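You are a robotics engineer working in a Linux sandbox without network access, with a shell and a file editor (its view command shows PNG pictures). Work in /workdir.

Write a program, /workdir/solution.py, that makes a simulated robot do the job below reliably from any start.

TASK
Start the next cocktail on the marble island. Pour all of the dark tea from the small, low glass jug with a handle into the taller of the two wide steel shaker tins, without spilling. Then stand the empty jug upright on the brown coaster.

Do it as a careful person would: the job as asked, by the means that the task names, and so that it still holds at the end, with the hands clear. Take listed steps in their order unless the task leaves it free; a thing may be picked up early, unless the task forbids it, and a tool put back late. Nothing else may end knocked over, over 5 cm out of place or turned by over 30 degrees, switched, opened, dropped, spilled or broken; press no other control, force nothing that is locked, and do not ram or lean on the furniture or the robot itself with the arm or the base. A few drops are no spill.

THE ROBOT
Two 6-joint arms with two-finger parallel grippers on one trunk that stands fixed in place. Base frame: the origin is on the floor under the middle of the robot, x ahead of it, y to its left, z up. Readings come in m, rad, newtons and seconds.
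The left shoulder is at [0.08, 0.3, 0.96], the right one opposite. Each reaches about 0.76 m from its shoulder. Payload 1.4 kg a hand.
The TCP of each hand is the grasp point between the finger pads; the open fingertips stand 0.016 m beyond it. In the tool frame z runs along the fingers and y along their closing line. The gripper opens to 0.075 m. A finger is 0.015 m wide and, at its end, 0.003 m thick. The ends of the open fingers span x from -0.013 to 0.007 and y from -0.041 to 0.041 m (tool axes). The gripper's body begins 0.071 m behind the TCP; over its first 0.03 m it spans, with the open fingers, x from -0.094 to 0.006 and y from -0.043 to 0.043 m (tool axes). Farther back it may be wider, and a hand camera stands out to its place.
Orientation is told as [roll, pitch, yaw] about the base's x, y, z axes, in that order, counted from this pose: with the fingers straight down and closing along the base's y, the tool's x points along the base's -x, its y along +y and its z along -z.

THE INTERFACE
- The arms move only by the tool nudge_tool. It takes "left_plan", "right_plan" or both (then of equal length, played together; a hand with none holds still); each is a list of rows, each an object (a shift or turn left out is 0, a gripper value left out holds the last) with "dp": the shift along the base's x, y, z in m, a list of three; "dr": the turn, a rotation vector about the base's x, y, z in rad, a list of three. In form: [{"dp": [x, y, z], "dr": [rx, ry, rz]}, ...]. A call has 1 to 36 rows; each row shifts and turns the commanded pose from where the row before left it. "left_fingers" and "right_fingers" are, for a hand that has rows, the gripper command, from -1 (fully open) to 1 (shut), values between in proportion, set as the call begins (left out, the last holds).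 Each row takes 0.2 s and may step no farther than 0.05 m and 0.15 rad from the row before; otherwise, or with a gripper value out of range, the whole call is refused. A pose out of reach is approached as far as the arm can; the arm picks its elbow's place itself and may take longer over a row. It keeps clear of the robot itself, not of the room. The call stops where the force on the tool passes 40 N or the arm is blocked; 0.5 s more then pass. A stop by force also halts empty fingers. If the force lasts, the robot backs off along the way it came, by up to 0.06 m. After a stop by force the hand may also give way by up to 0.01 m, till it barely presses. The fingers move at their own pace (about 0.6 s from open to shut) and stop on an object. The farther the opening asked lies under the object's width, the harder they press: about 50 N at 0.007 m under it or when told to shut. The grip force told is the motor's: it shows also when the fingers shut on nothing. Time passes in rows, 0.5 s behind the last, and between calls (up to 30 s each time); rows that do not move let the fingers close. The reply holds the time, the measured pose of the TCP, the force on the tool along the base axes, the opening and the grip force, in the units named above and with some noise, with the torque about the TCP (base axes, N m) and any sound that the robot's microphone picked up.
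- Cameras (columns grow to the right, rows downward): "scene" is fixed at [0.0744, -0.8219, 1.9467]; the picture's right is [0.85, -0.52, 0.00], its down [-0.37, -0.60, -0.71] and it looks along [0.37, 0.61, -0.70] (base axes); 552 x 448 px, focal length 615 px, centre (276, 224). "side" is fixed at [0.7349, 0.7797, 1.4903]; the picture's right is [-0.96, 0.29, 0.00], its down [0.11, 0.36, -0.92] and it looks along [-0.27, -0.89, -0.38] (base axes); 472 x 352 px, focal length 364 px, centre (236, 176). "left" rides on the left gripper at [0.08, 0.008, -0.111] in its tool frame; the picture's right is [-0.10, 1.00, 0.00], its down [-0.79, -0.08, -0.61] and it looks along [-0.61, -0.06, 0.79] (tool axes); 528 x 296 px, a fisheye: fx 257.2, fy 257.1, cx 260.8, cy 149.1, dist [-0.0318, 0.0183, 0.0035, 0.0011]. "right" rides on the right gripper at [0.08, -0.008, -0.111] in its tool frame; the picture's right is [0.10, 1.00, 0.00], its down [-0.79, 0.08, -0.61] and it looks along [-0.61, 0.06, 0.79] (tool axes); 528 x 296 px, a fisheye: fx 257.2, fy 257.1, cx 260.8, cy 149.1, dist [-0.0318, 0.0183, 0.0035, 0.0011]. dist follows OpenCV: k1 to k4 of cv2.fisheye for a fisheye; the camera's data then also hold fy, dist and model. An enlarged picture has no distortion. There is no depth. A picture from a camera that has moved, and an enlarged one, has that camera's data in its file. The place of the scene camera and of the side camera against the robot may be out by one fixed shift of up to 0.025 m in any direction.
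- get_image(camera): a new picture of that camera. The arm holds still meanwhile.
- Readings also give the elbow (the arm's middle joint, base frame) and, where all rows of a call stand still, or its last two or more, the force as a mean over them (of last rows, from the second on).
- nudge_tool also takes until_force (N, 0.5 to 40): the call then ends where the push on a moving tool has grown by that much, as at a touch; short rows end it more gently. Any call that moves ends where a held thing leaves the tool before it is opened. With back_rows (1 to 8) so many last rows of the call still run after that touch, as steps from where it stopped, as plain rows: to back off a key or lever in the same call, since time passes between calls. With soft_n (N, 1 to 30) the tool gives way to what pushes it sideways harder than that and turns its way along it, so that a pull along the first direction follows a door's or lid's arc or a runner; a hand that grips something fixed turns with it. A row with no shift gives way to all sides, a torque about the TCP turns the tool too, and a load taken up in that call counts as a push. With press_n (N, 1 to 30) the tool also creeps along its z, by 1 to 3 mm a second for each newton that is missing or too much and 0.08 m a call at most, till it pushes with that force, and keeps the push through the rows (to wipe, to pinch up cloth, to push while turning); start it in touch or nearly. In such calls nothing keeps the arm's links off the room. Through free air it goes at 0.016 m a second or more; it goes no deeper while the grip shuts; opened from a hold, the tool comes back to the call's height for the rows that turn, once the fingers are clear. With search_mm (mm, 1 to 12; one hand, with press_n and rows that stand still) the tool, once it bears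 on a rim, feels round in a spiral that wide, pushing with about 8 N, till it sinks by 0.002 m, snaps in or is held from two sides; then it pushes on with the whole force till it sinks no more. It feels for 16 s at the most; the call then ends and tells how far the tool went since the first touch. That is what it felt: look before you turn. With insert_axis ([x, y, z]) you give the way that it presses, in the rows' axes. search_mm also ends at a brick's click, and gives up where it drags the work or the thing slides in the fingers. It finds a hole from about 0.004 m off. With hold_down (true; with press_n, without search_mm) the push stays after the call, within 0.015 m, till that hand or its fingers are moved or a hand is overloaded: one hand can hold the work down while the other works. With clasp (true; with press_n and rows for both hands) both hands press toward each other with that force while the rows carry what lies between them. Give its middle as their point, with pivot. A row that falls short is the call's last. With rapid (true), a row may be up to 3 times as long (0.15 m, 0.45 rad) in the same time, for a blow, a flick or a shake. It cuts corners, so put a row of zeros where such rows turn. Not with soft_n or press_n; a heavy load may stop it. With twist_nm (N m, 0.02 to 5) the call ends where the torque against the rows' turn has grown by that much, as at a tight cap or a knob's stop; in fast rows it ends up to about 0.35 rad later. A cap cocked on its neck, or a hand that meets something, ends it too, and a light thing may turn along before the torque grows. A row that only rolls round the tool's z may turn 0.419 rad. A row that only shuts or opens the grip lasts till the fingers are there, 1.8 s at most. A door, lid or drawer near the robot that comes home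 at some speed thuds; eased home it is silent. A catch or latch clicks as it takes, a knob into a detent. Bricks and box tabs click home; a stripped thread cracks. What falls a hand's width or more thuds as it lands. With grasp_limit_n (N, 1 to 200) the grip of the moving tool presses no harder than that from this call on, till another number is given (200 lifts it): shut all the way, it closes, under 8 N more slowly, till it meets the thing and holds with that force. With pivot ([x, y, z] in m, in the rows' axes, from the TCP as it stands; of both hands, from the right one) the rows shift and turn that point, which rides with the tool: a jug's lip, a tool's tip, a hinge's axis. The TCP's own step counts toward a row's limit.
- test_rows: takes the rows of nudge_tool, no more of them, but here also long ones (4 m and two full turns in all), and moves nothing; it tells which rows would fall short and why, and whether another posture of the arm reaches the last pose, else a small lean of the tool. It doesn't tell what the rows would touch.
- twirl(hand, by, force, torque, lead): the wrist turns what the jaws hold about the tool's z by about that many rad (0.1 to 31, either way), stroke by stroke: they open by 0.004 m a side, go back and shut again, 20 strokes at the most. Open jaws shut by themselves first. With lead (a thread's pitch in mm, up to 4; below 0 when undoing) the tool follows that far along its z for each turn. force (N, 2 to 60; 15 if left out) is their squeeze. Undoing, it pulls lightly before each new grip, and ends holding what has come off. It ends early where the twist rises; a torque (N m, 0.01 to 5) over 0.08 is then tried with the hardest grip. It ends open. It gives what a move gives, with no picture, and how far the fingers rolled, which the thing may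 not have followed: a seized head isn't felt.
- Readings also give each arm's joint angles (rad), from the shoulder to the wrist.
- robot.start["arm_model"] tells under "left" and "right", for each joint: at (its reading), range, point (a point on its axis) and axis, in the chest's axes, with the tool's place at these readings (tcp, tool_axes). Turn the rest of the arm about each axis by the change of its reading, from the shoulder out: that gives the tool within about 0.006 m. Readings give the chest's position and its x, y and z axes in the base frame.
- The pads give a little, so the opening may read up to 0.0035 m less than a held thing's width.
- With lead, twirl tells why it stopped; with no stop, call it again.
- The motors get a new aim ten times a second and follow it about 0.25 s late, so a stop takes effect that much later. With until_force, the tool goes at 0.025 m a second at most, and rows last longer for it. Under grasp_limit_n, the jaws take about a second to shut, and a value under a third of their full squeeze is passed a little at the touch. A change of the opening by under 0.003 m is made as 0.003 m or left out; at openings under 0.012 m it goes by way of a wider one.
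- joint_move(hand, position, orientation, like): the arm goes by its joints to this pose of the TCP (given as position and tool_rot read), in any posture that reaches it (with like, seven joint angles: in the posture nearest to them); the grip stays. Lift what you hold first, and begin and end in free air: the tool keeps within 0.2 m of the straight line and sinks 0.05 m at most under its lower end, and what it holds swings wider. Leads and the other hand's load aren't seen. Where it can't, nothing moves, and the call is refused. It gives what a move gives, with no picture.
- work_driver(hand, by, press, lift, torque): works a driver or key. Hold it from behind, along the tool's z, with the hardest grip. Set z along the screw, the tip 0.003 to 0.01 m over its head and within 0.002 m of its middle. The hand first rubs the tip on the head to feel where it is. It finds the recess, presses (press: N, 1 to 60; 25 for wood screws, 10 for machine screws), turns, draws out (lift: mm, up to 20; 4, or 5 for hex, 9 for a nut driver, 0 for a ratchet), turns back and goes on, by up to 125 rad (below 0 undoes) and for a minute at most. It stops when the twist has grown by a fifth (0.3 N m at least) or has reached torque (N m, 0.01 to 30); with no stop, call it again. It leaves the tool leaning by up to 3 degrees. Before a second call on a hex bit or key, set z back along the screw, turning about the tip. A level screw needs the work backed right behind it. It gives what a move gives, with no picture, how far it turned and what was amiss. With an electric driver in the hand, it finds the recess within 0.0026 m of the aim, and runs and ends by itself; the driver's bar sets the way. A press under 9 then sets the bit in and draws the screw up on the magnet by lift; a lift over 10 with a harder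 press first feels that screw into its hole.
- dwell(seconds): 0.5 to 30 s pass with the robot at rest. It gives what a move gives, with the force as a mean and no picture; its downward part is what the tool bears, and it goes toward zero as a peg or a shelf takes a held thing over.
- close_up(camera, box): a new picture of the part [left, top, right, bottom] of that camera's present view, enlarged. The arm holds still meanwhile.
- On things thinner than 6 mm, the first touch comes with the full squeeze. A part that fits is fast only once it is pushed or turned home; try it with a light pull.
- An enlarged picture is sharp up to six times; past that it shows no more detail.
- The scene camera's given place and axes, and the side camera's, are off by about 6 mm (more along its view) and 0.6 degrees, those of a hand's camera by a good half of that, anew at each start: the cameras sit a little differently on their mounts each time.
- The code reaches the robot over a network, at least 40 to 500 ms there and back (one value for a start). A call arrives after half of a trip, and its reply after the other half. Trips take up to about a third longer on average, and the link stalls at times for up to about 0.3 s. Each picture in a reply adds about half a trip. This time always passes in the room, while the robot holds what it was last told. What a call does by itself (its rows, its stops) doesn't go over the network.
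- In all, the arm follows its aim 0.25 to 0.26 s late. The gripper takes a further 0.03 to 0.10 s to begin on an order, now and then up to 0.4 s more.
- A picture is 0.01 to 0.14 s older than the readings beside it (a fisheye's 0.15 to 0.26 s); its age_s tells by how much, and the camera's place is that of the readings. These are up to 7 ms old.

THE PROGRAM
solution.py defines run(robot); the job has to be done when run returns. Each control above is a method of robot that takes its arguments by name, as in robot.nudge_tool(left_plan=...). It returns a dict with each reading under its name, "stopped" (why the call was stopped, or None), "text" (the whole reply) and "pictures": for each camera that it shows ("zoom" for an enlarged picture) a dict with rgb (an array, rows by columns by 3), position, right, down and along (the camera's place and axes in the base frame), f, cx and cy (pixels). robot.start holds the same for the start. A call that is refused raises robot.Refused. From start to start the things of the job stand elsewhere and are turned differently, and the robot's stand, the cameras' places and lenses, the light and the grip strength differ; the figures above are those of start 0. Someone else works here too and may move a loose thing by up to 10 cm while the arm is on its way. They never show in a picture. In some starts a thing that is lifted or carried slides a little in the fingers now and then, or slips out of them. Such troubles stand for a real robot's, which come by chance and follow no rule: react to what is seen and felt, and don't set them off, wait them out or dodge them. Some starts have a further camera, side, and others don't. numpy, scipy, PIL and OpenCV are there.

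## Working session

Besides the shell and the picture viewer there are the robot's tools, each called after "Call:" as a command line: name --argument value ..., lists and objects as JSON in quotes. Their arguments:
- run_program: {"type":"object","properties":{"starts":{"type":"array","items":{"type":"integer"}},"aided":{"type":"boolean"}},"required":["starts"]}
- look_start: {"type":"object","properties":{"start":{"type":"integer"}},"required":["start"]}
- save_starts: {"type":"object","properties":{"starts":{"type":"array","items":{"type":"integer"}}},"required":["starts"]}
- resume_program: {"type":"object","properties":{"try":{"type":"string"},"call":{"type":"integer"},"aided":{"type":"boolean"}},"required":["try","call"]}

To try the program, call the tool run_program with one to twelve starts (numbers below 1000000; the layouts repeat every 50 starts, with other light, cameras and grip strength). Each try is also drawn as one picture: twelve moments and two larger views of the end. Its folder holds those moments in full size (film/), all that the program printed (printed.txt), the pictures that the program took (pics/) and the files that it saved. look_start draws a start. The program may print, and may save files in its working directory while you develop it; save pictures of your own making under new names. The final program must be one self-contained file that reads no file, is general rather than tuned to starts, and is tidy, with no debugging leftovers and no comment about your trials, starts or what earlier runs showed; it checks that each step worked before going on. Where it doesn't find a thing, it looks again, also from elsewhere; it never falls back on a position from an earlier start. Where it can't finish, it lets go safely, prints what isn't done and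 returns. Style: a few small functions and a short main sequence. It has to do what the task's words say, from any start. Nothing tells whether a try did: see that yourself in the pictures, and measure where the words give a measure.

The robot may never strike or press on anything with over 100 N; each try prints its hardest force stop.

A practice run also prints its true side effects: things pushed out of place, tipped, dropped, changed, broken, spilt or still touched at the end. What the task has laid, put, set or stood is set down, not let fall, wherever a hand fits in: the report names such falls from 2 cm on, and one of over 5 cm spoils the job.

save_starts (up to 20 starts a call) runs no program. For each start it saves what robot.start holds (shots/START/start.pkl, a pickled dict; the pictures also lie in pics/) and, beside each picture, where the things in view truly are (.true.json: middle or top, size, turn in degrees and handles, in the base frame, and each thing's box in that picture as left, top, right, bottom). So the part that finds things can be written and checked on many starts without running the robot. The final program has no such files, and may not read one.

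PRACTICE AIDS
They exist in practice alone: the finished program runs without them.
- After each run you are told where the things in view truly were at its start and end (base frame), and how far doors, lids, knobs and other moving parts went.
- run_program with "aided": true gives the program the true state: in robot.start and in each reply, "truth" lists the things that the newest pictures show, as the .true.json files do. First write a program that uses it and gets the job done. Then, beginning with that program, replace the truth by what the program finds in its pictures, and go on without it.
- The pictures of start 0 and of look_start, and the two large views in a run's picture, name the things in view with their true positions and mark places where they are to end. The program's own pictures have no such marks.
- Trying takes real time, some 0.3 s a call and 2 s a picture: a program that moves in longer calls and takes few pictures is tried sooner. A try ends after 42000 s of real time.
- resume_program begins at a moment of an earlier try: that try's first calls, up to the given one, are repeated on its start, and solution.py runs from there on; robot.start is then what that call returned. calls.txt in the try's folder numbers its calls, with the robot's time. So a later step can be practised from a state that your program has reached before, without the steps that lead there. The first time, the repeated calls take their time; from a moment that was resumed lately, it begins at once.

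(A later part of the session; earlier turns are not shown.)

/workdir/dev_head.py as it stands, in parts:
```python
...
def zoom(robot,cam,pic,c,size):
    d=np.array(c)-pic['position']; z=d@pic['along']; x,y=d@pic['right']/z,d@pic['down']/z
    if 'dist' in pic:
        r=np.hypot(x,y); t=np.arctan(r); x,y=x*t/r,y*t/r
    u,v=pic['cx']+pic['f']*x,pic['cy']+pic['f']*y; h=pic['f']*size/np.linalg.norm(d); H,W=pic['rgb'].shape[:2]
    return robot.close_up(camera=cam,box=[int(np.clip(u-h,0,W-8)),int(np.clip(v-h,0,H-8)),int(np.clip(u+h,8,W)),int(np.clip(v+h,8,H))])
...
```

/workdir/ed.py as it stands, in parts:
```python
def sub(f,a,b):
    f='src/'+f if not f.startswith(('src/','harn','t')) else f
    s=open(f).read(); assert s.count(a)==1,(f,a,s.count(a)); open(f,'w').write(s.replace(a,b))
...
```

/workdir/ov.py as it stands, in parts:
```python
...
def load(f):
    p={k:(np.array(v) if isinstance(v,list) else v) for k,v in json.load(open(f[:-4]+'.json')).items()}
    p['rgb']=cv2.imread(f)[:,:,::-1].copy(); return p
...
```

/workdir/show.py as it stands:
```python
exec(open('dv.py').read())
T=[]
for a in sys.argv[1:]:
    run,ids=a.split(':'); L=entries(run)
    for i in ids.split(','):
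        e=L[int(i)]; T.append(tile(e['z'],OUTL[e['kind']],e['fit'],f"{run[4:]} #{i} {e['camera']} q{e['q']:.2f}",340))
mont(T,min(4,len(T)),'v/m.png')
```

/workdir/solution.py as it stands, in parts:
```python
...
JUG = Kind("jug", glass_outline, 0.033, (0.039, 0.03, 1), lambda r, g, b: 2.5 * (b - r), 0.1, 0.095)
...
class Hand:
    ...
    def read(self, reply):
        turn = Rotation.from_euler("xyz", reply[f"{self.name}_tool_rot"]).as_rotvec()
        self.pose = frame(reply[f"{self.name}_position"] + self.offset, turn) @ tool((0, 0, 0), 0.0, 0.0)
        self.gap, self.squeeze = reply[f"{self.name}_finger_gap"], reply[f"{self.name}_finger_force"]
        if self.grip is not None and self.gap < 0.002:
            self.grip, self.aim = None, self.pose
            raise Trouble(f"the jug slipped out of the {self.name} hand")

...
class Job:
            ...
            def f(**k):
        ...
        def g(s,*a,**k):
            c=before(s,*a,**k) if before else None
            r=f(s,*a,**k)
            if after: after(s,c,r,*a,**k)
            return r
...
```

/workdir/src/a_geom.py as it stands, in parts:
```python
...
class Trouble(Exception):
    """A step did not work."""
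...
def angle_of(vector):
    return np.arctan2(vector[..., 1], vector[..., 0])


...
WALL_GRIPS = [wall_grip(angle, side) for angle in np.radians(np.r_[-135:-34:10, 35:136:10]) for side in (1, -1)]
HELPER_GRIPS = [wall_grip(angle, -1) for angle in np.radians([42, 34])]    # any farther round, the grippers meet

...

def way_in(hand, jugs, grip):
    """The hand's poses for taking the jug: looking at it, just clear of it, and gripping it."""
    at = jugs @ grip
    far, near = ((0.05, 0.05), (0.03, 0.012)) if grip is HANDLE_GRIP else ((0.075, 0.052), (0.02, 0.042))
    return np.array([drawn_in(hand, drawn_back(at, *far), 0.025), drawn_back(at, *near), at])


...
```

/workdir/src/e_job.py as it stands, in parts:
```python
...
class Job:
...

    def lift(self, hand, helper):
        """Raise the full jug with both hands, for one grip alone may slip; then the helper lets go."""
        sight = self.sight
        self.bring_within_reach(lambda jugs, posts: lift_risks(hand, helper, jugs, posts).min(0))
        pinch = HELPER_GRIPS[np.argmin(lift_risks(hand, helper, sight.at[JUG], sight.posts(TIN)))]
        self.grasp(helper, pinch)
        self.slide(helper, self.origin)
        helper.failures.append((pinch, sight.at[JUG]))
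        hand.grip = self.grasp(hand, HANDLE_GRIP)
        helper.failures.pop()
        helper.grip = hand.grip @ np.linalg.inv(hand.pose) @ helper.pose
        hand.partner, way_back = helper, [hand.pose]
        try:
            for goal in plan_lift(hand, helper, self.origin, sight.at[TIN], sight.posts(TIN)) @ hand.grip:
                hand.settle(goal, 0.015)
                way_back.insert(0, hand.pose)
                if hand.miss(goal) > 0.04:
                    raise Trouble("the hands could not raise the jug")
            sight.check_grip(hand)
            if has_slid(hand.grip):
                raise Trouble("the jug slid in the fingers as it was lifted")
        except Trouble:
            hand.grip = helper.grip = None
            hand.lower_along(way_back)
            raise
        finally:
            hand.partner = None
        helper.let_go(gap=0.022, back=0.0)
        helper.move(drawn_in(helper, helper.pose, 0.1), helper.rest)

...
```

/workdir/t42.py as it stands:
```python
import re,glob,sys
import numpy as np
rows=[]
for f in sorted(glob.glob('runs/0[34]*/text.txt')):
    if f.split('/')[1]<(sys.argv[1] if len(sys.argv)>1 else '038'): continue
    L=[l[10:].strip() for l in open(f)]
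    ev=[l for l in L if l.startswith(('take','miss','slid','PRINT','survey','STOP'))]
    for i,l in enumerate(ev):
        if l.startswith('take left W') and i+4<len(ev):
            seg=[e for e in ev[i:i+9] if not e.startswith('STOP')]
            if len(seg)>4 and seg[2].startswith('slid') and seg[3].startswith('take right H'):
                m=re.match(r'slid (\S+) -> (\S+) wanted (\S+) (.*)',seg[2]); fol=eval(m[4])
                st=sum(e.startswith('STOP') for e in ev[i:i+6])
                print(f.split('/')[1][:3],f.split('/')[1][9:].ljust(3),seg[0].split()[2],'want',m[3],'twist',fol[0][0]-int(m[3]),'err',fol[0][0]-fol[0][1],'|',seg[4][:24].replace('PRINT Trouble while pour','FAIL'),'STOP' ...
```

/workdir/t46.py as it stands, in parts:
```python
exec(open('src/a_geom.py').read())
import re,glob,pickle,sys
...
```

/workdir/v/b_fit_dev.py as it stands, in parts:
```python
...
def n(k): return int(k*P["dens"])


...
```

```bash
cd /workdir; python show.py 047_start89:28,30 2>&1 | tail -3; grep -A14 'take left W34' runs/047_start89/text.txt | cut -c11-140 | tail -9
```

```text
  slid 36.0 -> 36.0 wanted 28 [(35, 36)]
take right H 27 off [-9, -22, 16]
  #38 right jug s13 q0.15  -guess [-6, -1, 4] -true [1, -17, 3] yaw3 tilt1
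  #39 scene tall tin s20 q0.37  -guess [-3, 3, 5] -true [-5, -17, 5] 
  #40 right jug s8 q0.14  -guess [5, -2, 2] -true [11, -18, 1] yaw3 tilt1
  miss [0, -1, -2] 7 57 roll -1 tilt 2
  two 278 gaps 7 6 57 57
  two 290 gaps 7 6 56 57
  two 294 gaps 7 6 57 57
```

View /workdir/v/m.png

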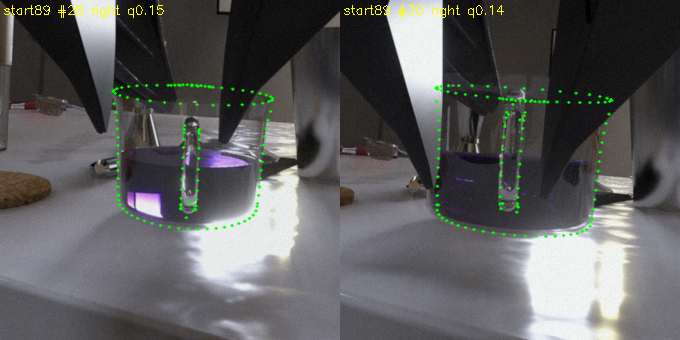

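```bash
cd /workdir; python - <<'E'
from ed import *
sub('a_geom.py','np.radians([42, 34])]    # any farther round, the grippers meet','np.radians([42, 34])]')
sub('a_geom.py','''def way_in(''','''def leaves_room(pinch):
    """Whether a gripper that pinches the wall so is out of the way of one on the handle."""
    return angle_of(pinch[:3, 2]) < np.radians(-42)


def way_in(''')
sub('e_job.py','''        helper.failures.append((pinch, sight.at[JUG]))
''','''        helper.failures.append((pinch, sight.at[JUG]))
        if not leaves_room(np.linalg.inv(sight.at[JUG]) @ helper.pose):
            raise Trouble("the jug has twisted in the pinch, which leaves no room at the handle")
''')
sub('e_job.py','''    def lift(self, hand, helper):
        """Raise the full jug with both hands, for one grip alone may slip; then the helper lets go."""
        sight = self.sight
''','''    def take_with_both(self, hand, helper):
        """Pinch the jug's wall with the helper, then grip its handle."""
        sight = self.sight
''')
sub('e_job.py','''        helper.grip = hand.grip @ np.linalg.inv(hand.pose) @ helper.pose
''','''        helper.grip = hand.grip @ np.linalg.inv(hand.pose) @ helper.pose

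    def lift(self, hand, helper):
        """Raise the full jug with both hands, for one grip alone may slip; then the helper lets go."""
        sight = self.sight
        self.take_with_both(hand, helper)
''')
E
./mk.sh; python -c "
from solution import *
print([np.degrees(angle_of(g[:3,2])).round(1) for g in HELPER_GRIPS])"; sed -n '/def take_with_both/,/def tip/p' src/e_job.py; tail -12 src/b_fit.py; awk 'length>120' src/*.py
```

```text
1294 solution.py
[np.float64(-52.0), np.float64(-60.0)]
    def take_with_both(self, hand, helper):
        """Pinch the jug's wall with the helper, then grip its handle."""
        sight = self.sight
        self.bring_within_reach(lambda jugs, posts: lift_risks(hand, helper, jugs, posts).min(0))
        pinch = HELPER_GRIPS[np.argmin(lift_risks(hand, helper, sight.at[JUG], sight.posts(TIN)))]
        self.grasp(helper, pinch)
        self.slide(helper, self.origin)
        helper.failures.append((pinch, sight.at[JUG]))
        if not leaves_room(np.linalg.inv(sight.at[JUG]) @ helper.pose):
            raise Trouble("the jug has twisted in the pinch, which leaves no room at the handle")
        hand.grip = self.grasp(hand, HANDLE_GRIP)
        helper.failures.pop()
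        helper.grip = hand.grip @ np.linalg.inv(hand.pose) @ helper.pose

    def lift(self, hand, helper):
        """Raise the full jug with both hands, for one grip alone may slip; then the helper lets go."""
        sight = self.sight
        self.take_with_both(hand, helper)
        hand.partner, way_back = helper, [hand.pose]
        try:
            for goal in plan_lift(hand, helper, self.origin, sight.at[TIN], sight.posts(TIN)) @ hand.grip:
                hand.settle(goal, 0.015)
                way_back.insert(0, hand.pose)
                if hand.miss(goal) > 0.04:
                    raise Trouble("the hands could not raise the jug")
            sight.check_grip(hand)
            if has_slid(hand.grip):
                raise Trouble("the jug slid in the fingers as it was lifted")
        except Trouble:
            hand.grip = helper.grip = None
            hand.lower_along(way_back)
            raise
        finally:
            hand.partner = None
        helper.let_go(gap=0.022, back=0.0)
        helper.move(drawn_in(helper, helper.pose, 0.1), helper.rest)

    def tip(self, hand):
    poses = jug @ upright((0, 0, 0), turns)
    votes = [agreement(picture, field, lines_of([handle_outline], picture, pose, 0.003), pose[None])[0]
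             for pose in poses]
    return poses[np.argmax(votes - reluctance * abs(turns))]


def shows_tea(picture, jug):
    """Whether the bottom of the jug is clearly bluer than the rest of the picture."""
    rgb = picture["rgb"].astype(np.float32) + 8
    tint = np.log(rgb[..., 2] / rgb[..., 1])
    points = 0.03 * level(np.radians(np.r_[-130:-59:5, 60:131:5])) + 0.008 * UP
    return np.median(sample(tint, *project(picture, apply(jug[None], points)))) > np.median(tint) + 0.1
```

Call:
run_program --starts '[76,100,101,102,103,104,105,106]' --aided true

```text
start 76: the program ran to its end; ended at 372 s after 192 calls; force stops 0; side effects: none; picture: runs/048_start76/film.png
truly, at the start (base frame, m): small glass jug middle [0.614, 0.028, 0.948], turned -1.0 degrees; large shaker tin middle [0.585, -0.128, 1.003], turned 133.0 degrees; coaster middle [0.533, 0.152, 0.918], turned 92.0 degrees; vodka bottle middle [0.68, 0.293, 1.067], turned 82.0 degrees; tall cocktail glass middle [0.65, -0.473, 0.994], turned 90.0 degrees; tall cocktail glass middle [0.646, -0.572, 0.994], turned 90.0 degrees; ice cube middle [0.661, -0.573, 1.057], turned -94.0 degrees; long bar spoon middle [0.807, 0.123, 0.921], turned -175.0 degrees; wooden cork stopper middle [0.68, 0.293, 1.219], turned 82.0 degrees; steel jigger middle [0.814, 0.172, 0.976], turned 90.0 degrees; black napkin middle [0.778, 0.076, 0.917], its own corners [[0.871, 0.01, 0.916], [0.872, 0.016, 0.917], [0.864, 0.014, 0.918], [0.864, 0.016, 0.919]], 26% lying open
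truly, at the end (base frame, m): small glass jug middle [0.523, 0.147, 0.954], turned 45.0 degrees; large shaker tin middle [0.585, -0.128, 1.003], turned 133.0 degrees; coaster middle [0.533, 0.152, 0.918], turned 92.0 degrees; vodka bottle middle [0.68, 0.293, 1.067], turned 82.0 degrees; tall cocktail glass middle [0.65, -0.473, 0.994], turned 90.0 degrees
truly, parts that move: island barware drawer slides from 0 (shut) to 400 (open) mm: 0 at the start, 0 to 0 on the way, 0 at the end
Trouble while pouring the tea into the tall tin: the fingers did not get to the jug.

start 100: the program ran to its end; ended at 317 s after 193 calls; force stops 0; side effects: none; picture: runs/048_start100/film.png
truly, at the start (base frame, m): small glass jug middle [0.638, -0.047, 0.948], turned 21.0 degrees; large shaker tin middle [0.662, -0.213, 1.003], turned -32.0 degrees; coaster middle [0.591, 0.174, 0.918], turned 6.0 degrees; vodka bottle middle [0.73, 0.243, 1.067], turned 82.0 degrees; tall cocktail glass middle [0.7, -0.523, 0.994], turned 90.0 degrees; ice cube middle [0.685, -0.517, 1.054], turned 71.0 degrees; ice cube middle [0.715, -0.514, 1.055], turned -56.0 degrees
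truly, at the end (base frame, m): small glass jug middle [0.578, 0.171, 0.954], turned -14.0 degrees; large shaker tin middle [0.662, -0.213, 1.003], turned -32.0 degrees; coaster middle [0.591, 0.174, 0.918], turned 6.0 degrees
truly, parts that move: island barware drawer slides from 0 (shut) to 400 (open) mm: 0 at the start, 0 to 0 on the way, 0 at the end

start 101: the program ran to its end; ended at 222 s after 125 calls; force stops 0; side effects: none; picture: runs/048_start101/film.png
truly, at the start (base frame, m): small glass jug middle [0.574, -0.041, 0.948], turned 59.0 degrees; large shaker tin middle [0.566, -0.288, 1.003], turned -56.0 degrees; coaster middle [0.531, 0.189, 0.918], turned 145.0 degrees; vodka bottle middle [0.68, 0.243, 1.067], turned 82.0 degrees; tall cocktail glass middle [0.65, -0.523, 0.994], turned 90.0 degrees; ice cube middle [0.635, -0.517, 1.054], turned 71.0 degrees; long bar spoon middle [0.807, 0.073, 0.921], turned -175.0 degrees; wooden cork stopper middle [0.68, 0.243, 1.219], turned 82.0 degrees
truly, at the end (base frame, m): small glass jug middle [0.52, 0.182, 0.954], turned 46.0 degrees; large shaker tin middle [0.566, -0.288, 1.003], turned -56.0 degrees; coaster middle [0.531, 0.189, 0.918], turned 145.0 degrees; vodka bottle middle [0.68, 0.243, 1.067], turned 82.0 degrees; ice cube middle [0.635, -0.517, 1.054], turned 71.0 degrees
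truly, parts that move: island barware drawer slides from 0 (shut) to 400 (open) mm: 0 at the start, 0 to 0 on the way, 0 at the end

start 102: the program ran to its end; ended at 844 s after 414 calls; force stops 0; side effects: none; picture: runs/048_start102/film.png
truly, at the start (base frame, m): small glass jug middle [0.652, -0.06, 0.948], turned 163.0 degrees; large shaker tin middle [0.687, -0.225, 1.003], turned -7.0 degrees; coaster middle [0.569, 0.15, 0.918], turned 170.0 degrees; vodka bottle middle [0.73, 0.293, 1.067], turned 82.0 degrees; tall cocktail glass middle [0.7, -0.473, 0.994], turned 90.0 degrees; ice cube middle [0.685, -0.467, 1.054], turned 71.0 degrees; ice cube middle [0.715, -0.464, 1.055], turned -56.0 degrees; tall cocktail glass middle [0.696, -0.572, 0.994], turned 90.0 degrees
truly, at the end (base frame, m): small glass jug middle [0.563, 0.145, 0.954], turned 43.0 degrees; large shaker tin middle [0.687, -0.225, 1.003], turned -7.0 degrees; coaster middle [0.569, 0.15, 0.918], turned 170.0 degrees
truly, parts that move: island barware drawer slides from 0 (shut) to 400 (open) mm: 0 at the start, 0 to 0 on the way, 0 at the end
Trouble while pouring the tea into the tall tin: the jug slid in the fingers as it was lifted.
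Trouble while pouring the tea into the tall tin: the jug slid in the fingers as it was lifted.
Trouble while pouring the tea into the tall tin: the jug slid in the fingers as it was lifted.

start 103: the program ran to its end; ended at 268 s after 154 calls; force stops 0; side effects: none; picture: runs/048_start103/film.png
truly, at the start (base frame, m): small glass jug middle [0.554, -0.018, 0.948], turned 43.0 degrees; large shaker tin middle [0.567, -0.2, 1.003], turned 87.0 degrees; coaster middle [0.55, 0.249, 0.918], turned -46.0 degrees; vodka bottle middle [0.68, 0.293, 1.067], turned 82.0 degrees; tall cocktail glass middle [0.65, -0.473, 0.994], turned 90.0 degrees; ice cube middle [0.635, -0.467, 1.054], turned 71.0 degrees; ice cube middle [0.665, -0.464, 1.055], turned -56.0 degrees; tall cocktail glass middle [0.646, -0.572, 0.994], turned 90.0 degrees; ice cube middle [0.636, -0.565, 1.055], turned 70.0 degrees; ice cube middle [0.661, -0.573, 1.057], turned -94.0 degrees; long bar spoon middle [0.807, 0.123, 0.921], turned -175.0 degrees; wooden cork stopper middle [0.68, 0.293, 1.219], turned 82.0 degrees; steel jigger middle [0.814, 0.172, 0.976], turned 90.0 degrees; black napkin middle [0.778, 0.076, 0.917], its own corners [[0.871, 0.01, 0.916], [0.872, 0.016, 0.917], [0.864, 0.014, 0.918], [0.864, 0.016, 0.919]], 26% lying open
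truly, at the end (base frame, m): small glass jug middle [0.536, 0.253, 0.954], turned -4.0 degrees; large shaker tin middle [0.567, -0.2, 1.003], turned 87.0 degrees; coaster middle [0.55, 0.249, 0.918], turned -46.0 degrees; ice cube middle [0.635, -0.467, 1.054], turned 71.0 degrees; vodka bottle middle [0.68, 0.293, 1.067], turned 82.0 degrees; tall cocktail glass middle [0.65, -0.473, 0.994], turned 90.0 degrees
truly, parts that move: island barware drawer slides from 0 (shut) to 400 (open) mm: 0 at the start, 0 to 0 on the way, 0 at the end

start 104: the program ran to its end; ended at 319 s after 187 calls; force stops 0; side effects: none; picture: runs/048_start104/film.png
truly, at the start (base frame, m): small glass jug middle [0.568, 0.073, 0.948], turned 94.0 degrees; large shaker tin middle [0.635, -0.063, 1.003], turned -163.0 degrees; coaster middle [0.573, 0.27, 0.918], turned -18.0 degrees; tall cocktail glass middle [0.65, -0.373, 0.994], turned 90.0 degrees; ice cube middle [0.635, -0.367, 1.054], turned 71.0 degrees; tall cocktail glass middle [0.646, -0.472, 0.994], turned 90.0 degrees; ice cube middle [0.665, -0.364, 1.055], turned -56.0 degrees; vodka bottle middle [0.68, 0.393, 1.067], turned 82.0 degrees; ice cube middle [0.636, -0.465, 1.055], turned 70.0 degrees; ice cube middle [0.661, -0.473, 1.057], turned -94.0 degrees; long bar spoon middle [0.807, 0.223, 0.921], turned -175.0 degrees; black napkin middle [0.778, 0.176, 0.917], its own corners [[0.871, 0.11, 0.916], [0.872, 0.116, 0.917], [0.864, 0.114, 0.918], [0.864, 0.116, 0.919]], 26% lying open; steel jigger middle [0.814, 0.272, 0.976], turned 90.0 degrees; lime wedge middle [0.808, -0.391, 0.95], turned -130.0 degrees; wide glass lid middle [0.809, 0.166, 0.935], turned 90.0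 degrees; chamomile tea cup middle [0.607, -0.678, 0.943], turned 90.0 degrees
truly, at the end (base frame, m): small glass jug middle [0.564, 0.277, 0.954], turned -3.0 degrees; large shaker tin middle [0.635, -0.063, 1.003], turned -163.0 degrees; coaster middle [0.573, 0.27, 0.918], turned -18.0 degrees; ice cube middle [0.635, -0.367, 1.054], turned 71.0 degrees; tall cocktail glass middle [0.65, -0.373, 0.994], turned 90.0 degrees; ice cube middle [0.636, -0.465, 1.055], turned 70.0 degrees; ice cube middle [0.665, -0.364, 1.055], turned -56.0 degrees; tall cocktail glass middle [0.646, -0.472, 0.994], turned 90.0 degrees; vodka bottle middle [0.68, 0.393, 1.067], turned 82.0 degrees; ice cube middle [0.661, -0.473, 1.057], turned -94.0 degrees
truly, parts that move: island barware drawer slides from 0 (shut) to 400 (open) mm: 0 at the start, 0 to 0 on the way, 0 at the end

start 105: the program ran to its end; ended at 305 s after 187 calls; force stops 0; side effects: none; picture: runs/048_start105/film.png
truly, at the start (base frame, m): small glass jug middle [0.638, 0.004, 0.948], turned 90.0 degrees; large shaker tin middle [0.609, -0.142, 1.003], turned -156.0 degrees; coaster middle [0.536, 0.23, 0.918], turned 30.0 degrees; vodka bottle middle [0.68, 0.293, 1.067], turned 82.0 degrees; tall cocktail glass middle [0.65, -0.473, 0.994], turned 90.0 degrees; tall cocktail glass middle [0.646, -0.572, 0.994], turned 90.0 degrees; long bar spoon middle [0.807, 0.123, 0.921], turned -175.0 degrees; wooden cork stopper middle [0.68, 0.293, 1.219], turned 82.0 degrees; steel jigger middle [0.814, 0.172, 0.976], turned 90.0 degrees; black napkin middle [0.778, 0.076, 0.917], its own corners [[0.871, 0.01, 0.916], [0.872, 0.016, 0.917], [0.864, 0.014, 0.918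], [0.864, 0.016, 0.919]], 26% lying open
truly, at the end (base frame, m): small glass jug middle [0.522, 0.229, 0.954], turned -10.0 degrees; large shaker tin middle [0.609, -0.142, 1.003], turned -156.0 degrees; coaster middle [0.536, 0.23, 0.918], turned 30.0 degrees; vodka bottle middle [0.68, 0.293, 1.067], turned 82.0 degrees; tall cocktail glass middle [0.65, -0.473, 0.994], turned 90.0 degrees
truly, parts that move: island barware drawer slides from 0 (shut) to 400 (open) mm: 0 at the start, 0 to 0 on the way, 0 at the end

start 106: the program ran to its end; ended at 336 s after 185 calls; force stops 0; side effects: none; picture: runs/048_start106/film.png
truly, at the start (base frame, m): small glass jug middle [0.615, 0.058, 0.948], turned -18.0 degrees; large shaker tin middle [0.679, -0.126, 1.003], turned -9.0 degrees; coaster middle [0.612, 0.206, 0.918], turned -178.0 degrees; tall cocktail glass middle [0.7, -0.423, 0.994], turned 90.0 degrees; ice cube middle [0.685, -0.417, 1.054], turned 71.0 degrees; vodka bottle middle [0.73, 0.343, 1.067], turned 82.0 degrees; ice cube middle [0.715, -0.414, 1.055], turned -56.0 degrees; tall cocktail glass middle [0.696, -0.522, 0.994], turned 90.0 degrees; ice cube middle [0.686, -0.515, 1.055], turned 70.0 degrees; ice cube middle [0.711, -0.523, 1.057], turned -94.0 degrees; long bar spoon middle [0.857, 0.173, 0.921], turned -175.0 degrees
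truly, at the end (base frame, m): small glass jug middle [0.598, 0.207, 0.954], turned -11.0 degrees; large shaker tin middle [0.679, -0.126, 1.003], turned -9.0 degrees; coaster middle [0.612, 0.206, 0.918], turned -178.0 degrees
truly, parts that move: island barware drawer slides from 0 (shut) to 400 (open) mm: 0 at the start, 0 to 0 on the way, 0 at the end
```

```bash
cd /workdir; python t42.py 048 | sed 's/, /,/g' | cut -c1-70; grep -E 'grip|two|take|miss|STOP|slid|lifted' runs/048_start102/text.txt | cut -c11-125 | sed 's/, /,/g' | sed -n 1,44p
```

```text
048 100 W42 want 44 twist 14 err -2 | miss [0,-2,0] 6 50 rol 
048 101 W42 want 59 twist -8 err 2 | miss [2,-1,3] 6 55 rol 
048 102 W34 want 59 twist 15 err -1 | miss [2,-3,2] 6 56 rol 
048 102 W42 want 39 twist 15 err -1 | miss [3,-1,4] 5 55 rol 
048 102 W42 want 51 twist 13 err -2 | miss [1,-2,2] 6 55 rol 
048 102 W42 want 39 twist 19 err -1 | miss [1,-3,-1] 6 55 ro 
048 103 W42 want 42 twist -6 err -2 | miss [-2,1,0] 6 58 rol 
048 104 W42 want 35 twist -1 err 0 | miss [1,-1,-1] 6 57 ro 
048 105 W42 want 60 twist -11 err 4 | miss [1,1,-1] 7 50 rol 
048 106 W42 want 19 twist 5 err -6 | miss [-2,-1,-6] 7 56 r 
048 76  W42 want 22 twist -9 err 3 | FAIL 
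048 76  W34 want 25 twist -14 err 2 | miss [-2,-1,-2] 6 53 r 
take right W-35 60 off [-8,-12,-6]
  miss [-3,0,2] 5 56 roll 2 tilt 1
  slid 169.0 -> 127.0 wanted 124 [(167,169),(125,127)]
take right W35 26 off [-7,-9,-9]
  miss [-4,-3,-1] 6 55 roll 2 tilt 0
  slid 144.0 -> 58.0 wanted 57 [(142,144),(57,58)]
take left W34 22 off [-17,-1,-25]
  miss [-1,-2,0] 5 55 roll -4 tilt 0
  slid 75.0 -> 61.0 wanted 59 [(74,75),(60,61)]
take right H 38 off [-7,-8,-9]
  miss [2,-3,2] 6 56 roll 0 tilt 2
  two 146 gaps 6 3 55 55
  two 291 gaps 6 3 55 55
  two 306 gaps 6 3 55 54
  two 311 gaps 6 3 55 55
  #35 grip q0.16 [4,-4,17] rot [-4.0,4.0,-1.0] gap 0.0065 true tilt 18 z 1.094 p 311 tea 0.15
PRINT Trouble while pouring the tea into the tall tin: the jug slid in the fingers as it was lifted.
  STOP left  ["row 1: the arm can't take that pose from this posture; short by 0.0 m and 0.07 rad)"] [0.56,0.71,0
take right W85 62 off [-11,-8,-9]
  miss [1,-2,0] 5 55 roll 2 tilt 0
  slid 71.0 -> 35.0 wanted 36 [(73,71),(36,35)]
take left W42 45 off [-14,0,-22]
  miss [-1,-3,-1] 6 55 roll -2 tilt 1
  slid 55.0 -> 41.0 wanted 39 [(54,55),(40,41)]
take right H 89 off [-6,-9,-10]
  miss [3,-1,4] 5 55 roll 0 tilt 4
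  two 284 gaps 6 6 55 55
  two 295 gaps 6 6 55 55
  two 300 gaps 6 6 55 55
  #55 grip q0.17 [6,-3,10] rot [-2.0,10.0,-0.0] gap 0.006 true tilt 19 z 1.102 p 300 tea 0.15
PRINT Trouble while pouring the tea into the tall tin: the jug slid in the fingers as it was lifted.
take left W42 27 off [-16,0,-23]
  miss [0,-4,4] 6 55 roll -3 tilt 1
  slid 66.0 -> 54.0 wanted 51 [(64,66),(53,54)]
take right H 54 off [-14,-10,-6]
  miss [1,-2,2] 6 55 roll 0 tilt 3
  two 289 gaps 6 5 55 56
  two 301 gaps 6 5 55 55
  two 309 gaps 6 5 55 55
  #67 grip q0.17 [4,-3,12] rot [-1.0,7.0,-0.0] gap 0.0057 true tilt 19 z 1.101 p 309 tea 0.13
PRINT Trouble while pouring the tea into the tall tin: the jug slid in the fingers as it was lifted.
take right H 37 off [-13,-10,-8]
  miss [2,-2,2] 6 55 roll 1 tilt 0
  slid 55.0 -> 41.0 wanted 41 [(54,55),(41,41)]
```

```bash
cd /workdir; python - <<'E'
from ed import *
sub('a_geom.py','np.radians(-42)','np.radians(-45)')
sub('e_job.py','if not leaves_room(','if pinch is HELPER_GRIPS[0] and not leaves_room(')
E
awk 'length>120' src/*.py; ./mk.sh final; python -m pyflakes solution.py 2>&1 | head; grep -n -i -E 'truth|open\(|pickle|start [0-9]|trial|debug|print\(' solution.py; python - <<'E'
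import ast,re
s=open('/workdir/solution.py').read(); t=ast.parse(s)
names=[n.name for n in ast.walk(t) if isinstance(n,(ast.FunctionDef,ast.ClassDef))]+[x.id for n in t.body if isinstance(n,ast.Assign) for tg in n.targets for x in ast.walk(tg) if isinstance(x,ast.Name)]
print('unused',[n for n in names if len(re.findall(r'\b'+n+r'\b',s))<2])
print('longest',sorted([(n.end_lineno-n.lineno+1,n.name) for n in ast.walk(t) if isinstance(n,ast.FunctionDef)])[-5:])
E
cp solution.py final_v1.py
```

```text
1186 solution.py
python3.13: No module named pyflakes
1183:            print(f"Trouble while {name}: {trouble}.")
1186:    print("Not done:", " and ".join(steps))
unused []
longest [(21, 'arm_slack'), (21, 'tip'), (22, 'lift'), (24, 'fit'), (27, 'grasp')]
```

Call:
run_program --starts '[40,41,42,43,44,45,46,47,48,49]' --aided false

```text
start 40: the program ran to its end; ended at 317 s after 188 calls; force stops 0; side effects: none; picture: runs/049_start40/film.png
truly, at the start (base frame, m): small glass jug middle [0.664, -0.11, 0.948], turned 1.0 degrees; large shaker tin middle [0.621, -0.281, 1.003], turned 136.0 degrees; coaster middle [0.606, 0.238, 0.918], turned -13.0 degrees; vodka bottle middle [0.73, 0.243, 1.067], turned 82.0 degrees; tall cocktail glass middle [0.7, -0.523, 0.994], turned 90.0 degrees; ice cube middle [0.685, -0.517, 1.054], turned 71.0 degrees; ice cube middle [0.715, -0.514, 1.055], turned -56.0 degrees
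truly, at the end (base frame, m): small glass jug middle [0.594, 0.244, 0.954], turned -7.0 degrees; large shaker tin middle [0.621, -0.281, 1.003], turned 136.0 degrees; coaster middle [0.606, 0.238, 0.918], turned -13.0 degrees
truly, parts that move: island barware drawer slides from 0 (shut) to 400 (open) mm: 0 at the start, 0 to 0 on the way, 0 at the end

start 41: the program ran to its end; ended at 205 s after 116 calls; force stops 0; side effects: none; picture: runs/049_start41/film.png
truly, at the start (base frame, m): small glass jug middle [0.581, 0.015, 0.948], turned 8.0 degrees; large shaker tin middle [0.57, -0.136, 1.003], turned 27.0 degrees; coaster middle [0.55, 0.181, 0.918], turned 43.0 degrees; vodka bottle middle [0.68, 0.293, 1.067], turned 82.0 degrees; tall cocktail glass middle [0.65, -0.473, 0.994], turned 90.0 degrees; ice cube middle [0.635, -0.467, 1.054], turned 71.0 degrees; ice cube middle [0.665, -0.464, 1.055], turned -56.0 degrees; tall cocktail glass middle [0.646, -0.572, 0.994], turned 90.0 degrees; long bar spoon middle [0.807, 0.123, 0.921], turned -175.0 degrees; wooden cork stopper middle [0.68, 0.293, 1.219], turned 82.0 degrees; steel jigger middle [0.814, 0.172, 0.976], turned 90.0 degrees; black napkin middle [0.778, 0.076, 0.917], its own corners [[0.871, 0.01, 0.916], [0.872, 0.016, 0.917], [0.864, 0.014, 0.918], [0.864, 0.016, 0.919]], 26% lying open
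truly, at the end (base frame, m): small glass jug middle [0.548, 0.183, 0.954], turned 43.0 degrees; large shaker tin middle [0.57, -0.136, 1.003], turned 26.0 degrees; coaster middle [0.55, 0.181, 0.918], turned 43.0 degrees; ice cube middle [0.635, -0.467, 1.054], turned 71.0 degrees; vodka bottle middle [0.68, 0.293, 1.067], turned 82.0 degrees; tall cocktail glass middle [0.65, -0.473, 0.994], turned 90.0 degrees; ice cube middle [0.665, -0.464, 1.055], turned -56.0 degrees
truly, parts that move: island barware drawer slides from 0 (shut) to 400 (open) mm: 0 at the start, 0 to 0 on the way, 0 at the end

start 42: the program ran to its end; ended at 510 s after 293 calls; force stops 0; side effects: none; picture: runs/049_start42/film.png
truly, at the start (base frame, m): small glass jug middle [0.581, -0.001, 0.948], turned -5.0 degrees; large shaker tin middle [0.567, -0.23, 1.003], turned 60.0 degrees; coaster middle [0.561, 0.268, 0.918], turned 13.0 degrees; vodka bottle middle [0.68, 0.293, 1.067], turned 82.0 degrees; tall cocktail glass middle [0.65, -0.473, 0.994], turned 90.0 degrees; tall cocktail glass middle [0.646, -0.572, 0.994], turned 90.0 degrees; long bar spoon middle [0.807, 0.123, 0.921], turned -175.0 degrees; wooden cork stopper middle [0.68, 0.293, 1.219], turned 82.0 degrees; steel jigger middle [0.814, 0.172, 0.976], turned 90.0 degrees; black napkin middle [0.778, 0.076, 0.917], its own corners [[0.871, 0.01, 0.916], [0.872, 0.016, 0.917], [0.864, 0.014, 0.918], [0.864, 0.016, 0.919]], 26% lying open
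truly, at the end (base frame, m): small glass jug middle [0.547, 0.267, 0.954], turned -7.0 degrees; large shaker tin middle [0.567, -0.23, 1.003], turned 60.0 degrees; coaster middle [0.561, 0.268, 0.918], turned 13.0 degrees; vodka bottle middle [0.68, 0.293, 1.067], turned 82.0 degrees; tall cocktail glass middle [0.65, -0.473, 0.994], turned 90.0 degrees
truly, parts that move: island barware drawer slides from 0 (shut) to 400 (open) mm: 0 at the start, 0 to 0 on the way, 0 at the end
Trouble while pouring the tea into the tall tin: the jug slipped out of the left hand.
Trouble while pouring the tea into the tall tin: the jug slipped out of the left hand.

start 43: the program ran to its end; ended at 444 s after 267 calls; force stops 0; side effects: none; picture: runs/049_start43/film.png
truly, at the start (base frame, m): small glass jug middle [0.688, 0.054, 0.948], turned 90.0 degrees; large shaker tin middle [0.688, -0.147, 1.003], turned -25.0 degrees; coaster middle [0.596, 0.229, 0.918], turned -43.0 degrees; tall cocktail glass middle [0.7, -0.423, 0.994], turned 90.0 degrees; ice cube middle [0.685, -0.417, 1.054], turned 71.0 degrees; vodka bottle middle [0.73, 0.343, 1.067], turned 82.0 degrees; ice cube middle [0.715, -0.414, 1.055], turned -56.0 degrees; tall cocktail glass middle [0.696, -0.522, 0.994], turned 90.0 degrees; ice cube middle [0.686, -0.515, 1.055], turned 70.0 degrees; ice cube middle [0.711, -0.523, 1.057], turned -94.0 degrees; long bar spoon middle [0.857, 0.173, 0.921], turned -175.0 degrees
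truly, at the end (base frame, m): small glass jug middle [0.584, 0.228, 0.954], turned -8.0 degrees; large shaker tin middle [0.688, -0.147, 1.003], turned -25.0 degrees; coaster middle [0.596, 0.229, 0.918], turned -43.0 degrees
truly, parts that move: island barware drawer slides from 0 (shut) to 400 (open) mm: 0 at the start, 0 to 0 on the way, 0 at the end
Trouble while pouring the tea into the tall tin: the jug slipped out of the left hand.

start 44: the program ran to its end; ended at 337 s after 180 calls; force stops 0; side effects: none; picture: runs/049_start44/film.png
truly, at the start (base frame, m): small glass jug middle [0.571, 0.076, 0.948], turned -5.0 degrees; large shaker tin middle [0.605, -0.082, 1.003], turned 126.0 degrees; coaster middle [0.562, 0.309, 0.918], turned 97.0 degrees; tall cocktail glass middle [0.65, -0.423, 0.994], turned 90.0 degrees; ice cube middle [0.635, -0.417, 1.054], turned 71.0 degrees; vodka bottle middle [0.68, 0.343, 1.067], turned 82.0 degrees; ice cube middle [0.665, -0.414, 1.055], turned -56.0 degrees; tall cocktail glass middle [0.646, -0.522, 0.994], turned 90.0 degrees; ice cube middle [0.636, -0.515, 1.055], turned 70.0 degrees; ice cube middle [0.661, -0.523, 1.057], turned -94.0 degrees; long bar spoon middle [0.807, 0.173, 0.921], turned -175.0 degrees; black napkin middle [0.778, 0.126, 0.917], its own corners [[0.871, 0.06, 0.916], [0.872, 0.066, 0.917], [0.864, 0.064, 0.918], [0.864, 0.066, 0.919]], 26% lying open; steel jigger middle [0.814, 0.222, 0.976], turned 90.0 degrees; wooden cork stopper middle [0.68, 0.343, 1.219], turned 82.0 degrees; lime wedge middle [0.808, -0.441, 0.95], turned -130.0 degrees
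truly, at the end (base frame, m): small glass jug middle [0.551, 0.307, 0.954], turned -1.0 degrees; large shaker tin middle [0.605, -0.082, 1.003], turned 126.0 degrees; coaster middle [0.562, 0.309, 0.918], turned 97.0 degrees; ice cube middle [0.635, -0.417, 1.054], turned 71.0 degrees; tall cocktail glass middle [0.65, -0.423, 0.994], turned 90.0 degrees; ice cube middle [0.665, -0.414, 1.055], turned -56.0 degrees; vodka bottle middle [0.68, 0.343, 1.067], turned 82.0 degrees; ice cube middle [0.636, -0.515, 1.055], turned 70.0 degrees
truly, parts that move: island barware drawer slides from 0 (shut) to 400 (open) mm: 0 at the start, 0 to 0 on the way, 0 at the end

start 45: the program ran to its end; ended at 687 s after 397 calls; force stops 0; side effects: none; picture: runs/049_start45/film.png
truly, at the start (base frame, m): small glass jug middle [0.688, 0.004, 0.948], turned 90.0 degrees; large shaker tin middle [0.616, -0.25, 1.003], turned 29.0 degrees; coaster middle [0.606, 0.173, 0.918], turned 168.0 degrees; vodka bottle middle [0.73, 0.293, 1.067], turned 82.0 degrees; tall cocktail glass middle [0.7, -0.473, 0.994], turned 90.0 degrees; ice cube middle [0.685, -0.467, 1.054], turned 71.0 degrees; ice cube middle [0.715, -0.464, 1.055], turned -56.0 degrees; tall cocktail glass middle [0.696, -0.572, 0.994], turned 90.0 degrees
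truly, at the end (base frame, m): small glass jug middle [0.591, 0.175, 0.954], turned -15.0 degrees; large shaker tin middle [0.616, -0.25, 1.003], turned 29.0 degrees; coaster middle [0.606, 0.173, 0.918], turned 167.0 degrees
truly, parts that move: island barware drawer slides from 0 (shut) to 400 (open) mm: 0 at the start, 0 to 0 on the way, 0 at the end
Trouble while pouring the tea into the tall tin: the jug slipped out of the left hand.
Trouble while pouring the tea into the tall tin: the jug slipped out of the left hand.
Trouble while pouring the tea into the tall tin: the jug slipped out of the left hand.

start 46: the program ran to its end; ended at 271 s after 145 calls; force stops 0; side effects: none; picture: runs/049_start46/film.png
truly, at the start (base frame, m): small glass jug middle [0.557, 0.017, 0.948], turned -90.0 degrees; large shaker tin middle [0.558, -0.156, 1.003], turned -126.0 degrees; coaster middle [0.475, 0.176, 0.918], turned 87.0 degrees; vodka bottle middle [0.63, 0.293, 1.067], turned 82.0 degrees; tall cocktail glass middle [0.6, -0.473, 0.994], turned 90.0 degrees; ice cube middle [0.585, -0.467, 1.054], turned 71.0 degrees; ice cube middle [0.615, -0.464, 1.055], turned -56.0 degrees; tall cocktail glass middle [0.596, -0.572, 0.994], turned 90.0 degrees; ice cube middle [0.586, -0.565, 1.055], turned 70.0 degrees; ice cube middle [0.611, -0.573, 1.057], turned -94.0 degrees
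truly, at the end (base frame, m): small glass jug middle [0.464, 0.169, 0.954], turned 47.0 degrees; large shaker tin middle [0.558, -0.156, 1.003], turned -126.0 degrees; coaster middle [0.475, 0.176, 0.918], turned 87.0 degrees; ice cube middle [0.585, -0.467, 1.054], turned 71.0 degrees; vodka bottle middle [0.63, 0.293, 1.067], turned 82.0 degrees; tall cocktail glass middle [0.6, -0.473, 0.994], turned 90.0 degrees; ice cube middle [0.615, -0.464, 1.055], turned -56.0 degrees; wooden cork stopper middle [0.63, 0.293, 1.219], turned 82.0 degrees; ice cube middle [0.586, -0.565, 1.055], turned 70.0 degrees; tall cocktail glass middle [0.596, -0.572, 0.994], turned 90.0 degrees
truly, parts that move: island barware drawer slides from 0 (shut) to 400 (open) mm: 0 at the start, 0 to 0 on the way, 0 at the end

start 47: the program ran to its end; ended at 418 s after 220 calls; force stops 0; side effects: none; picture: runs/049_start47/film.png
truly, at the start (base frame, m): small glass jug middle [0.589, -0.019, 0.948], turned -129.0 degrees; large shaker tin middle [0.646, -0.183, 1.003], turned -89.0 degrees; coaster middle [0.554, 0.224, 0.918], turned 6.0 degrees; vodka bottle middle [0.68, 0.293, 1.067], turned 82.0 degrees; tall cocktail glass middle [0.65, -0.473, 0.994], turned 90.0 degrees; ice cube middle [0.635, -0.467, 1.054], turned 71.0 degrees; ice cube middle [0.665, -0.464, 1.055], turned -56.0 degrees; tall cocktail glass middle [0.646, -0.572, 0.994], turned 90.0 degrees; ice cube middle [0.636, -0.565, 1.055], turned 70.0 degrees; long bar spoon middle [0.807, 0.123, 0.921], turned -175.0 degrees; wooden cork stopper middle [0.68, 0.293, 1.219], turned 82.0 degrees; steel jigger middle [0.814, 0.172, 0.976], turned 90.0 degrees; black napkin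 middle [0.778, 0.076, 0.917], its own corners [[0.871, 0.01, 0.916], [0.872, 0.016, 0.917], [0.864, 0.014, 0.918], [0.864, 0.016, 0.919]], 26% lying open
truly, at the end (base frame, m): small glass jug middle [0.549, 0.227, 0.954], turned -8.0 degrees; large shaker tin middle [0.646, -0.183, 1.003], turned -89.0 degrees; coaster middle [0.554, 0.224, 0.918], turned 6.0 degrees; ice cube middle [0.635, -0.467, 1.054], turned 71.0 degrees; vodka bottle middle [0.68, 0.293, 1.067], turned 82.0 degrees; tall cocktail glass middle [0.65, -0.473, 0.994], turned 90.0 degrees; ice cube middle [0.665, -0.464, 1.055], turned -56.0 degrees
truly, parts that move: island barware drawer slides from 0 (shut) to 400 (open) mm: 0 at the start, 0 to 0 on the way, 0 at the end
Trouble while standing the jug on the coaster: the right hand does not reach the coaster.

start 48: the program ran to its end; ended at 343 s after 188 calls; force stops 0; side effects: none; picture: runs/049_start48/film.png
truly, at the start (base frame, m): small glass jug middle [0.586, 0.065, 0.948], turned 168.0 degrees; large shaker tin middle [0.631, -0.135, 1.003], turned -35.0 degrees; coaster middle [0.516, 0.247, 0.918], turned -98.0 degrees; tall cocktail glass middle [0.65, -0.423, 0.994], turned 90.0 degrees; ice cube middle [0.635, -0.417, 1.054], turned 71.0 degrees; vodka bottle middle [0.68, 0.343, 1.067], turned 82.0 degrees; ice cube middle [0.665, -0.414, 1.055], turned -56.0 degrees; tall cocktail glass middle [0.646, -0.522, 0.994], turned 90.0 degrees; long bar spoon middle [0.807, 0.173, 0.921], turned -175.0 degrees; black napkin middle [0.778, 0.126, 0.917], its own corners [[0.871, 0.06, 0.916], [0.872, 0.066, 0.917], [0.864, 0.064, 0.918], [0.864, 0.066, 0.919]], 26% lying open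; steel jigger middle [0.814, 0.222, 0.976], turned 90.0 degrees; wooden cork stopper middle [0.68, 0.343, 1.219], turned 82.0 degrees; lime wedge middle [0.808, -0.441, 0.95], turned -130.0 degrees
truly, at the end (base frame, m): small glass jug middle [0.51, 0.236, 0.954], turned 48.0 degrees; large shaker tin middle [0.631, -0.135, 1.003], turned -35.0 degrees; coaster middle [0.516, 0.247, 0.918], turned -98.0 degrees; ice cube middle [0.635, -0.417, 1.054], turned 71.0 degrees; tall cocktail glass middle [0.65, -0.423, 0.994], turned 90.0 degrees; vodka bottle middle [0.68, 0.343, 1.067], turned 82.0 degrees; ice cube middle [0.665, -0.414, 1.055], turned -56.0 degrees
truly, parts that move: island barware drawer slides from 0 (shut) to 400 (open) mm: 0 at the start, 0 to 0 on the way, 0 at the end

start 49: the program ran to its end; ended at 377 s after 203 calls; force stops 0; side effects: none; picture: runs/049_start49/film.png
truly, at the start (base frame, m): small glass jug middle [0.638, 0.054, 0.948], turned 90.0 degrees; large shaker tin middle [0.573, -0.088, 1.003], turned -106.0 degrees; coaster middle [0.534, 0.306, 0.918], turned -152.0 degrees; tall cocktail glass middle [0.65, -0.423, 0.994], turned 90.0 degrees; vodka bottle middle [0.68, 0.343, 1.067], turned 82.0 degrees; tall cocktail glass middle [0.646, -0.522, 0.994], turned 90.0 degrees; ice cube middle [0.636, -0.515, 1.055], turned 70.0 degrees; ice cube middle [0.661, -0.523, 1.057], turned -94.0 degrees; long bar spoon middle [0.807, 0.173, 0.921], turned -175.0 degrees; black napkin middle [0.778, 0.126, 0.917], its own corners [[0.871, 0.06, 0.916], [0.872, 0.066, 0.917], [0.864, 0.064, 0.918], [0.864, 0.066, 0.919]], 26% lying open; steel jigger middle [0.814, 0.222, 0.976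], turned 90.0 degrees; wooden cork stopper middle [0.68, 0.343, 1.219], turned 82.0 degrees; lime wedge middle [0.808, -0.441, 0.95], turned -130.0 degrees
truly, at the end (base frame, m): small glass jug middle [0.517, 0.309, 0.954], turned -1.0 degrees; large shaker tin middle [0.573, -0.088, 1.003], turned -106.0 degrees; coaster middle [0.534, 0.306, 0.918], turned -152.0 degrees; tall cocktail glass middle [0.65, -0.423, 0.994], turned 90.0 degrees; vodka bottle middle [0.68, 0.343, 1.067], turned 82.0 degrees; ice cube middle [0.636, -0.515, 1.055], turned 70.0 degrees
truly, parts that move: island barware drawer slides from 0 (shut) to 400 (open) mm: 0 at the start, 0 to 0 on the way, 0 at the end
Trouble while pouring the tea into the tall tin: the jug stands badly for this grip.
```

```bash
cd /workdir; python - <<'E'
from PIL import Image, ImageDraw
import glob, json, numpy as np
M=Image.new('RGB',(1300,1040)); D=ImageDraw.Draw(M)
for k,s in enumerate(range(40,50)):
    fs=sorted(glob.glob(f'runs/049_start{s}/pics/*zoom.png'),key=lambda f:int(f.split('/')[-1].split('_')[0]))
    js=[json.load(open(f[:-3]+'json')) for f in fs]
    # most rolled hand picture = deepest pour stage
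    roll=[abs(j['right'][2]) if j['position'][2]<1.45 and j['position'][0]>0.15 and abs(j['position'][1])<0.55 else 0 for j in js]
    pour=[i for i,r in enumerate(roll) if r>0.6]
    x,y=260*(k%5),520*(k//5)
    M.paste(Image.open(fs[pour[-1]] if pour else fs[0]).convert('RGB').resize((260,260)),(x,y))
    M.paste(Image.open(fs[-2]).convert('RGB').resize((260,260)),(x,y+260))
    D.text((x+4,y+4),f'{s} {len(pour)}',fill='yellow')
M.save('v/final_check.png')
E
cmp solution.py final_v1.py && echo same
```

```text
same
```

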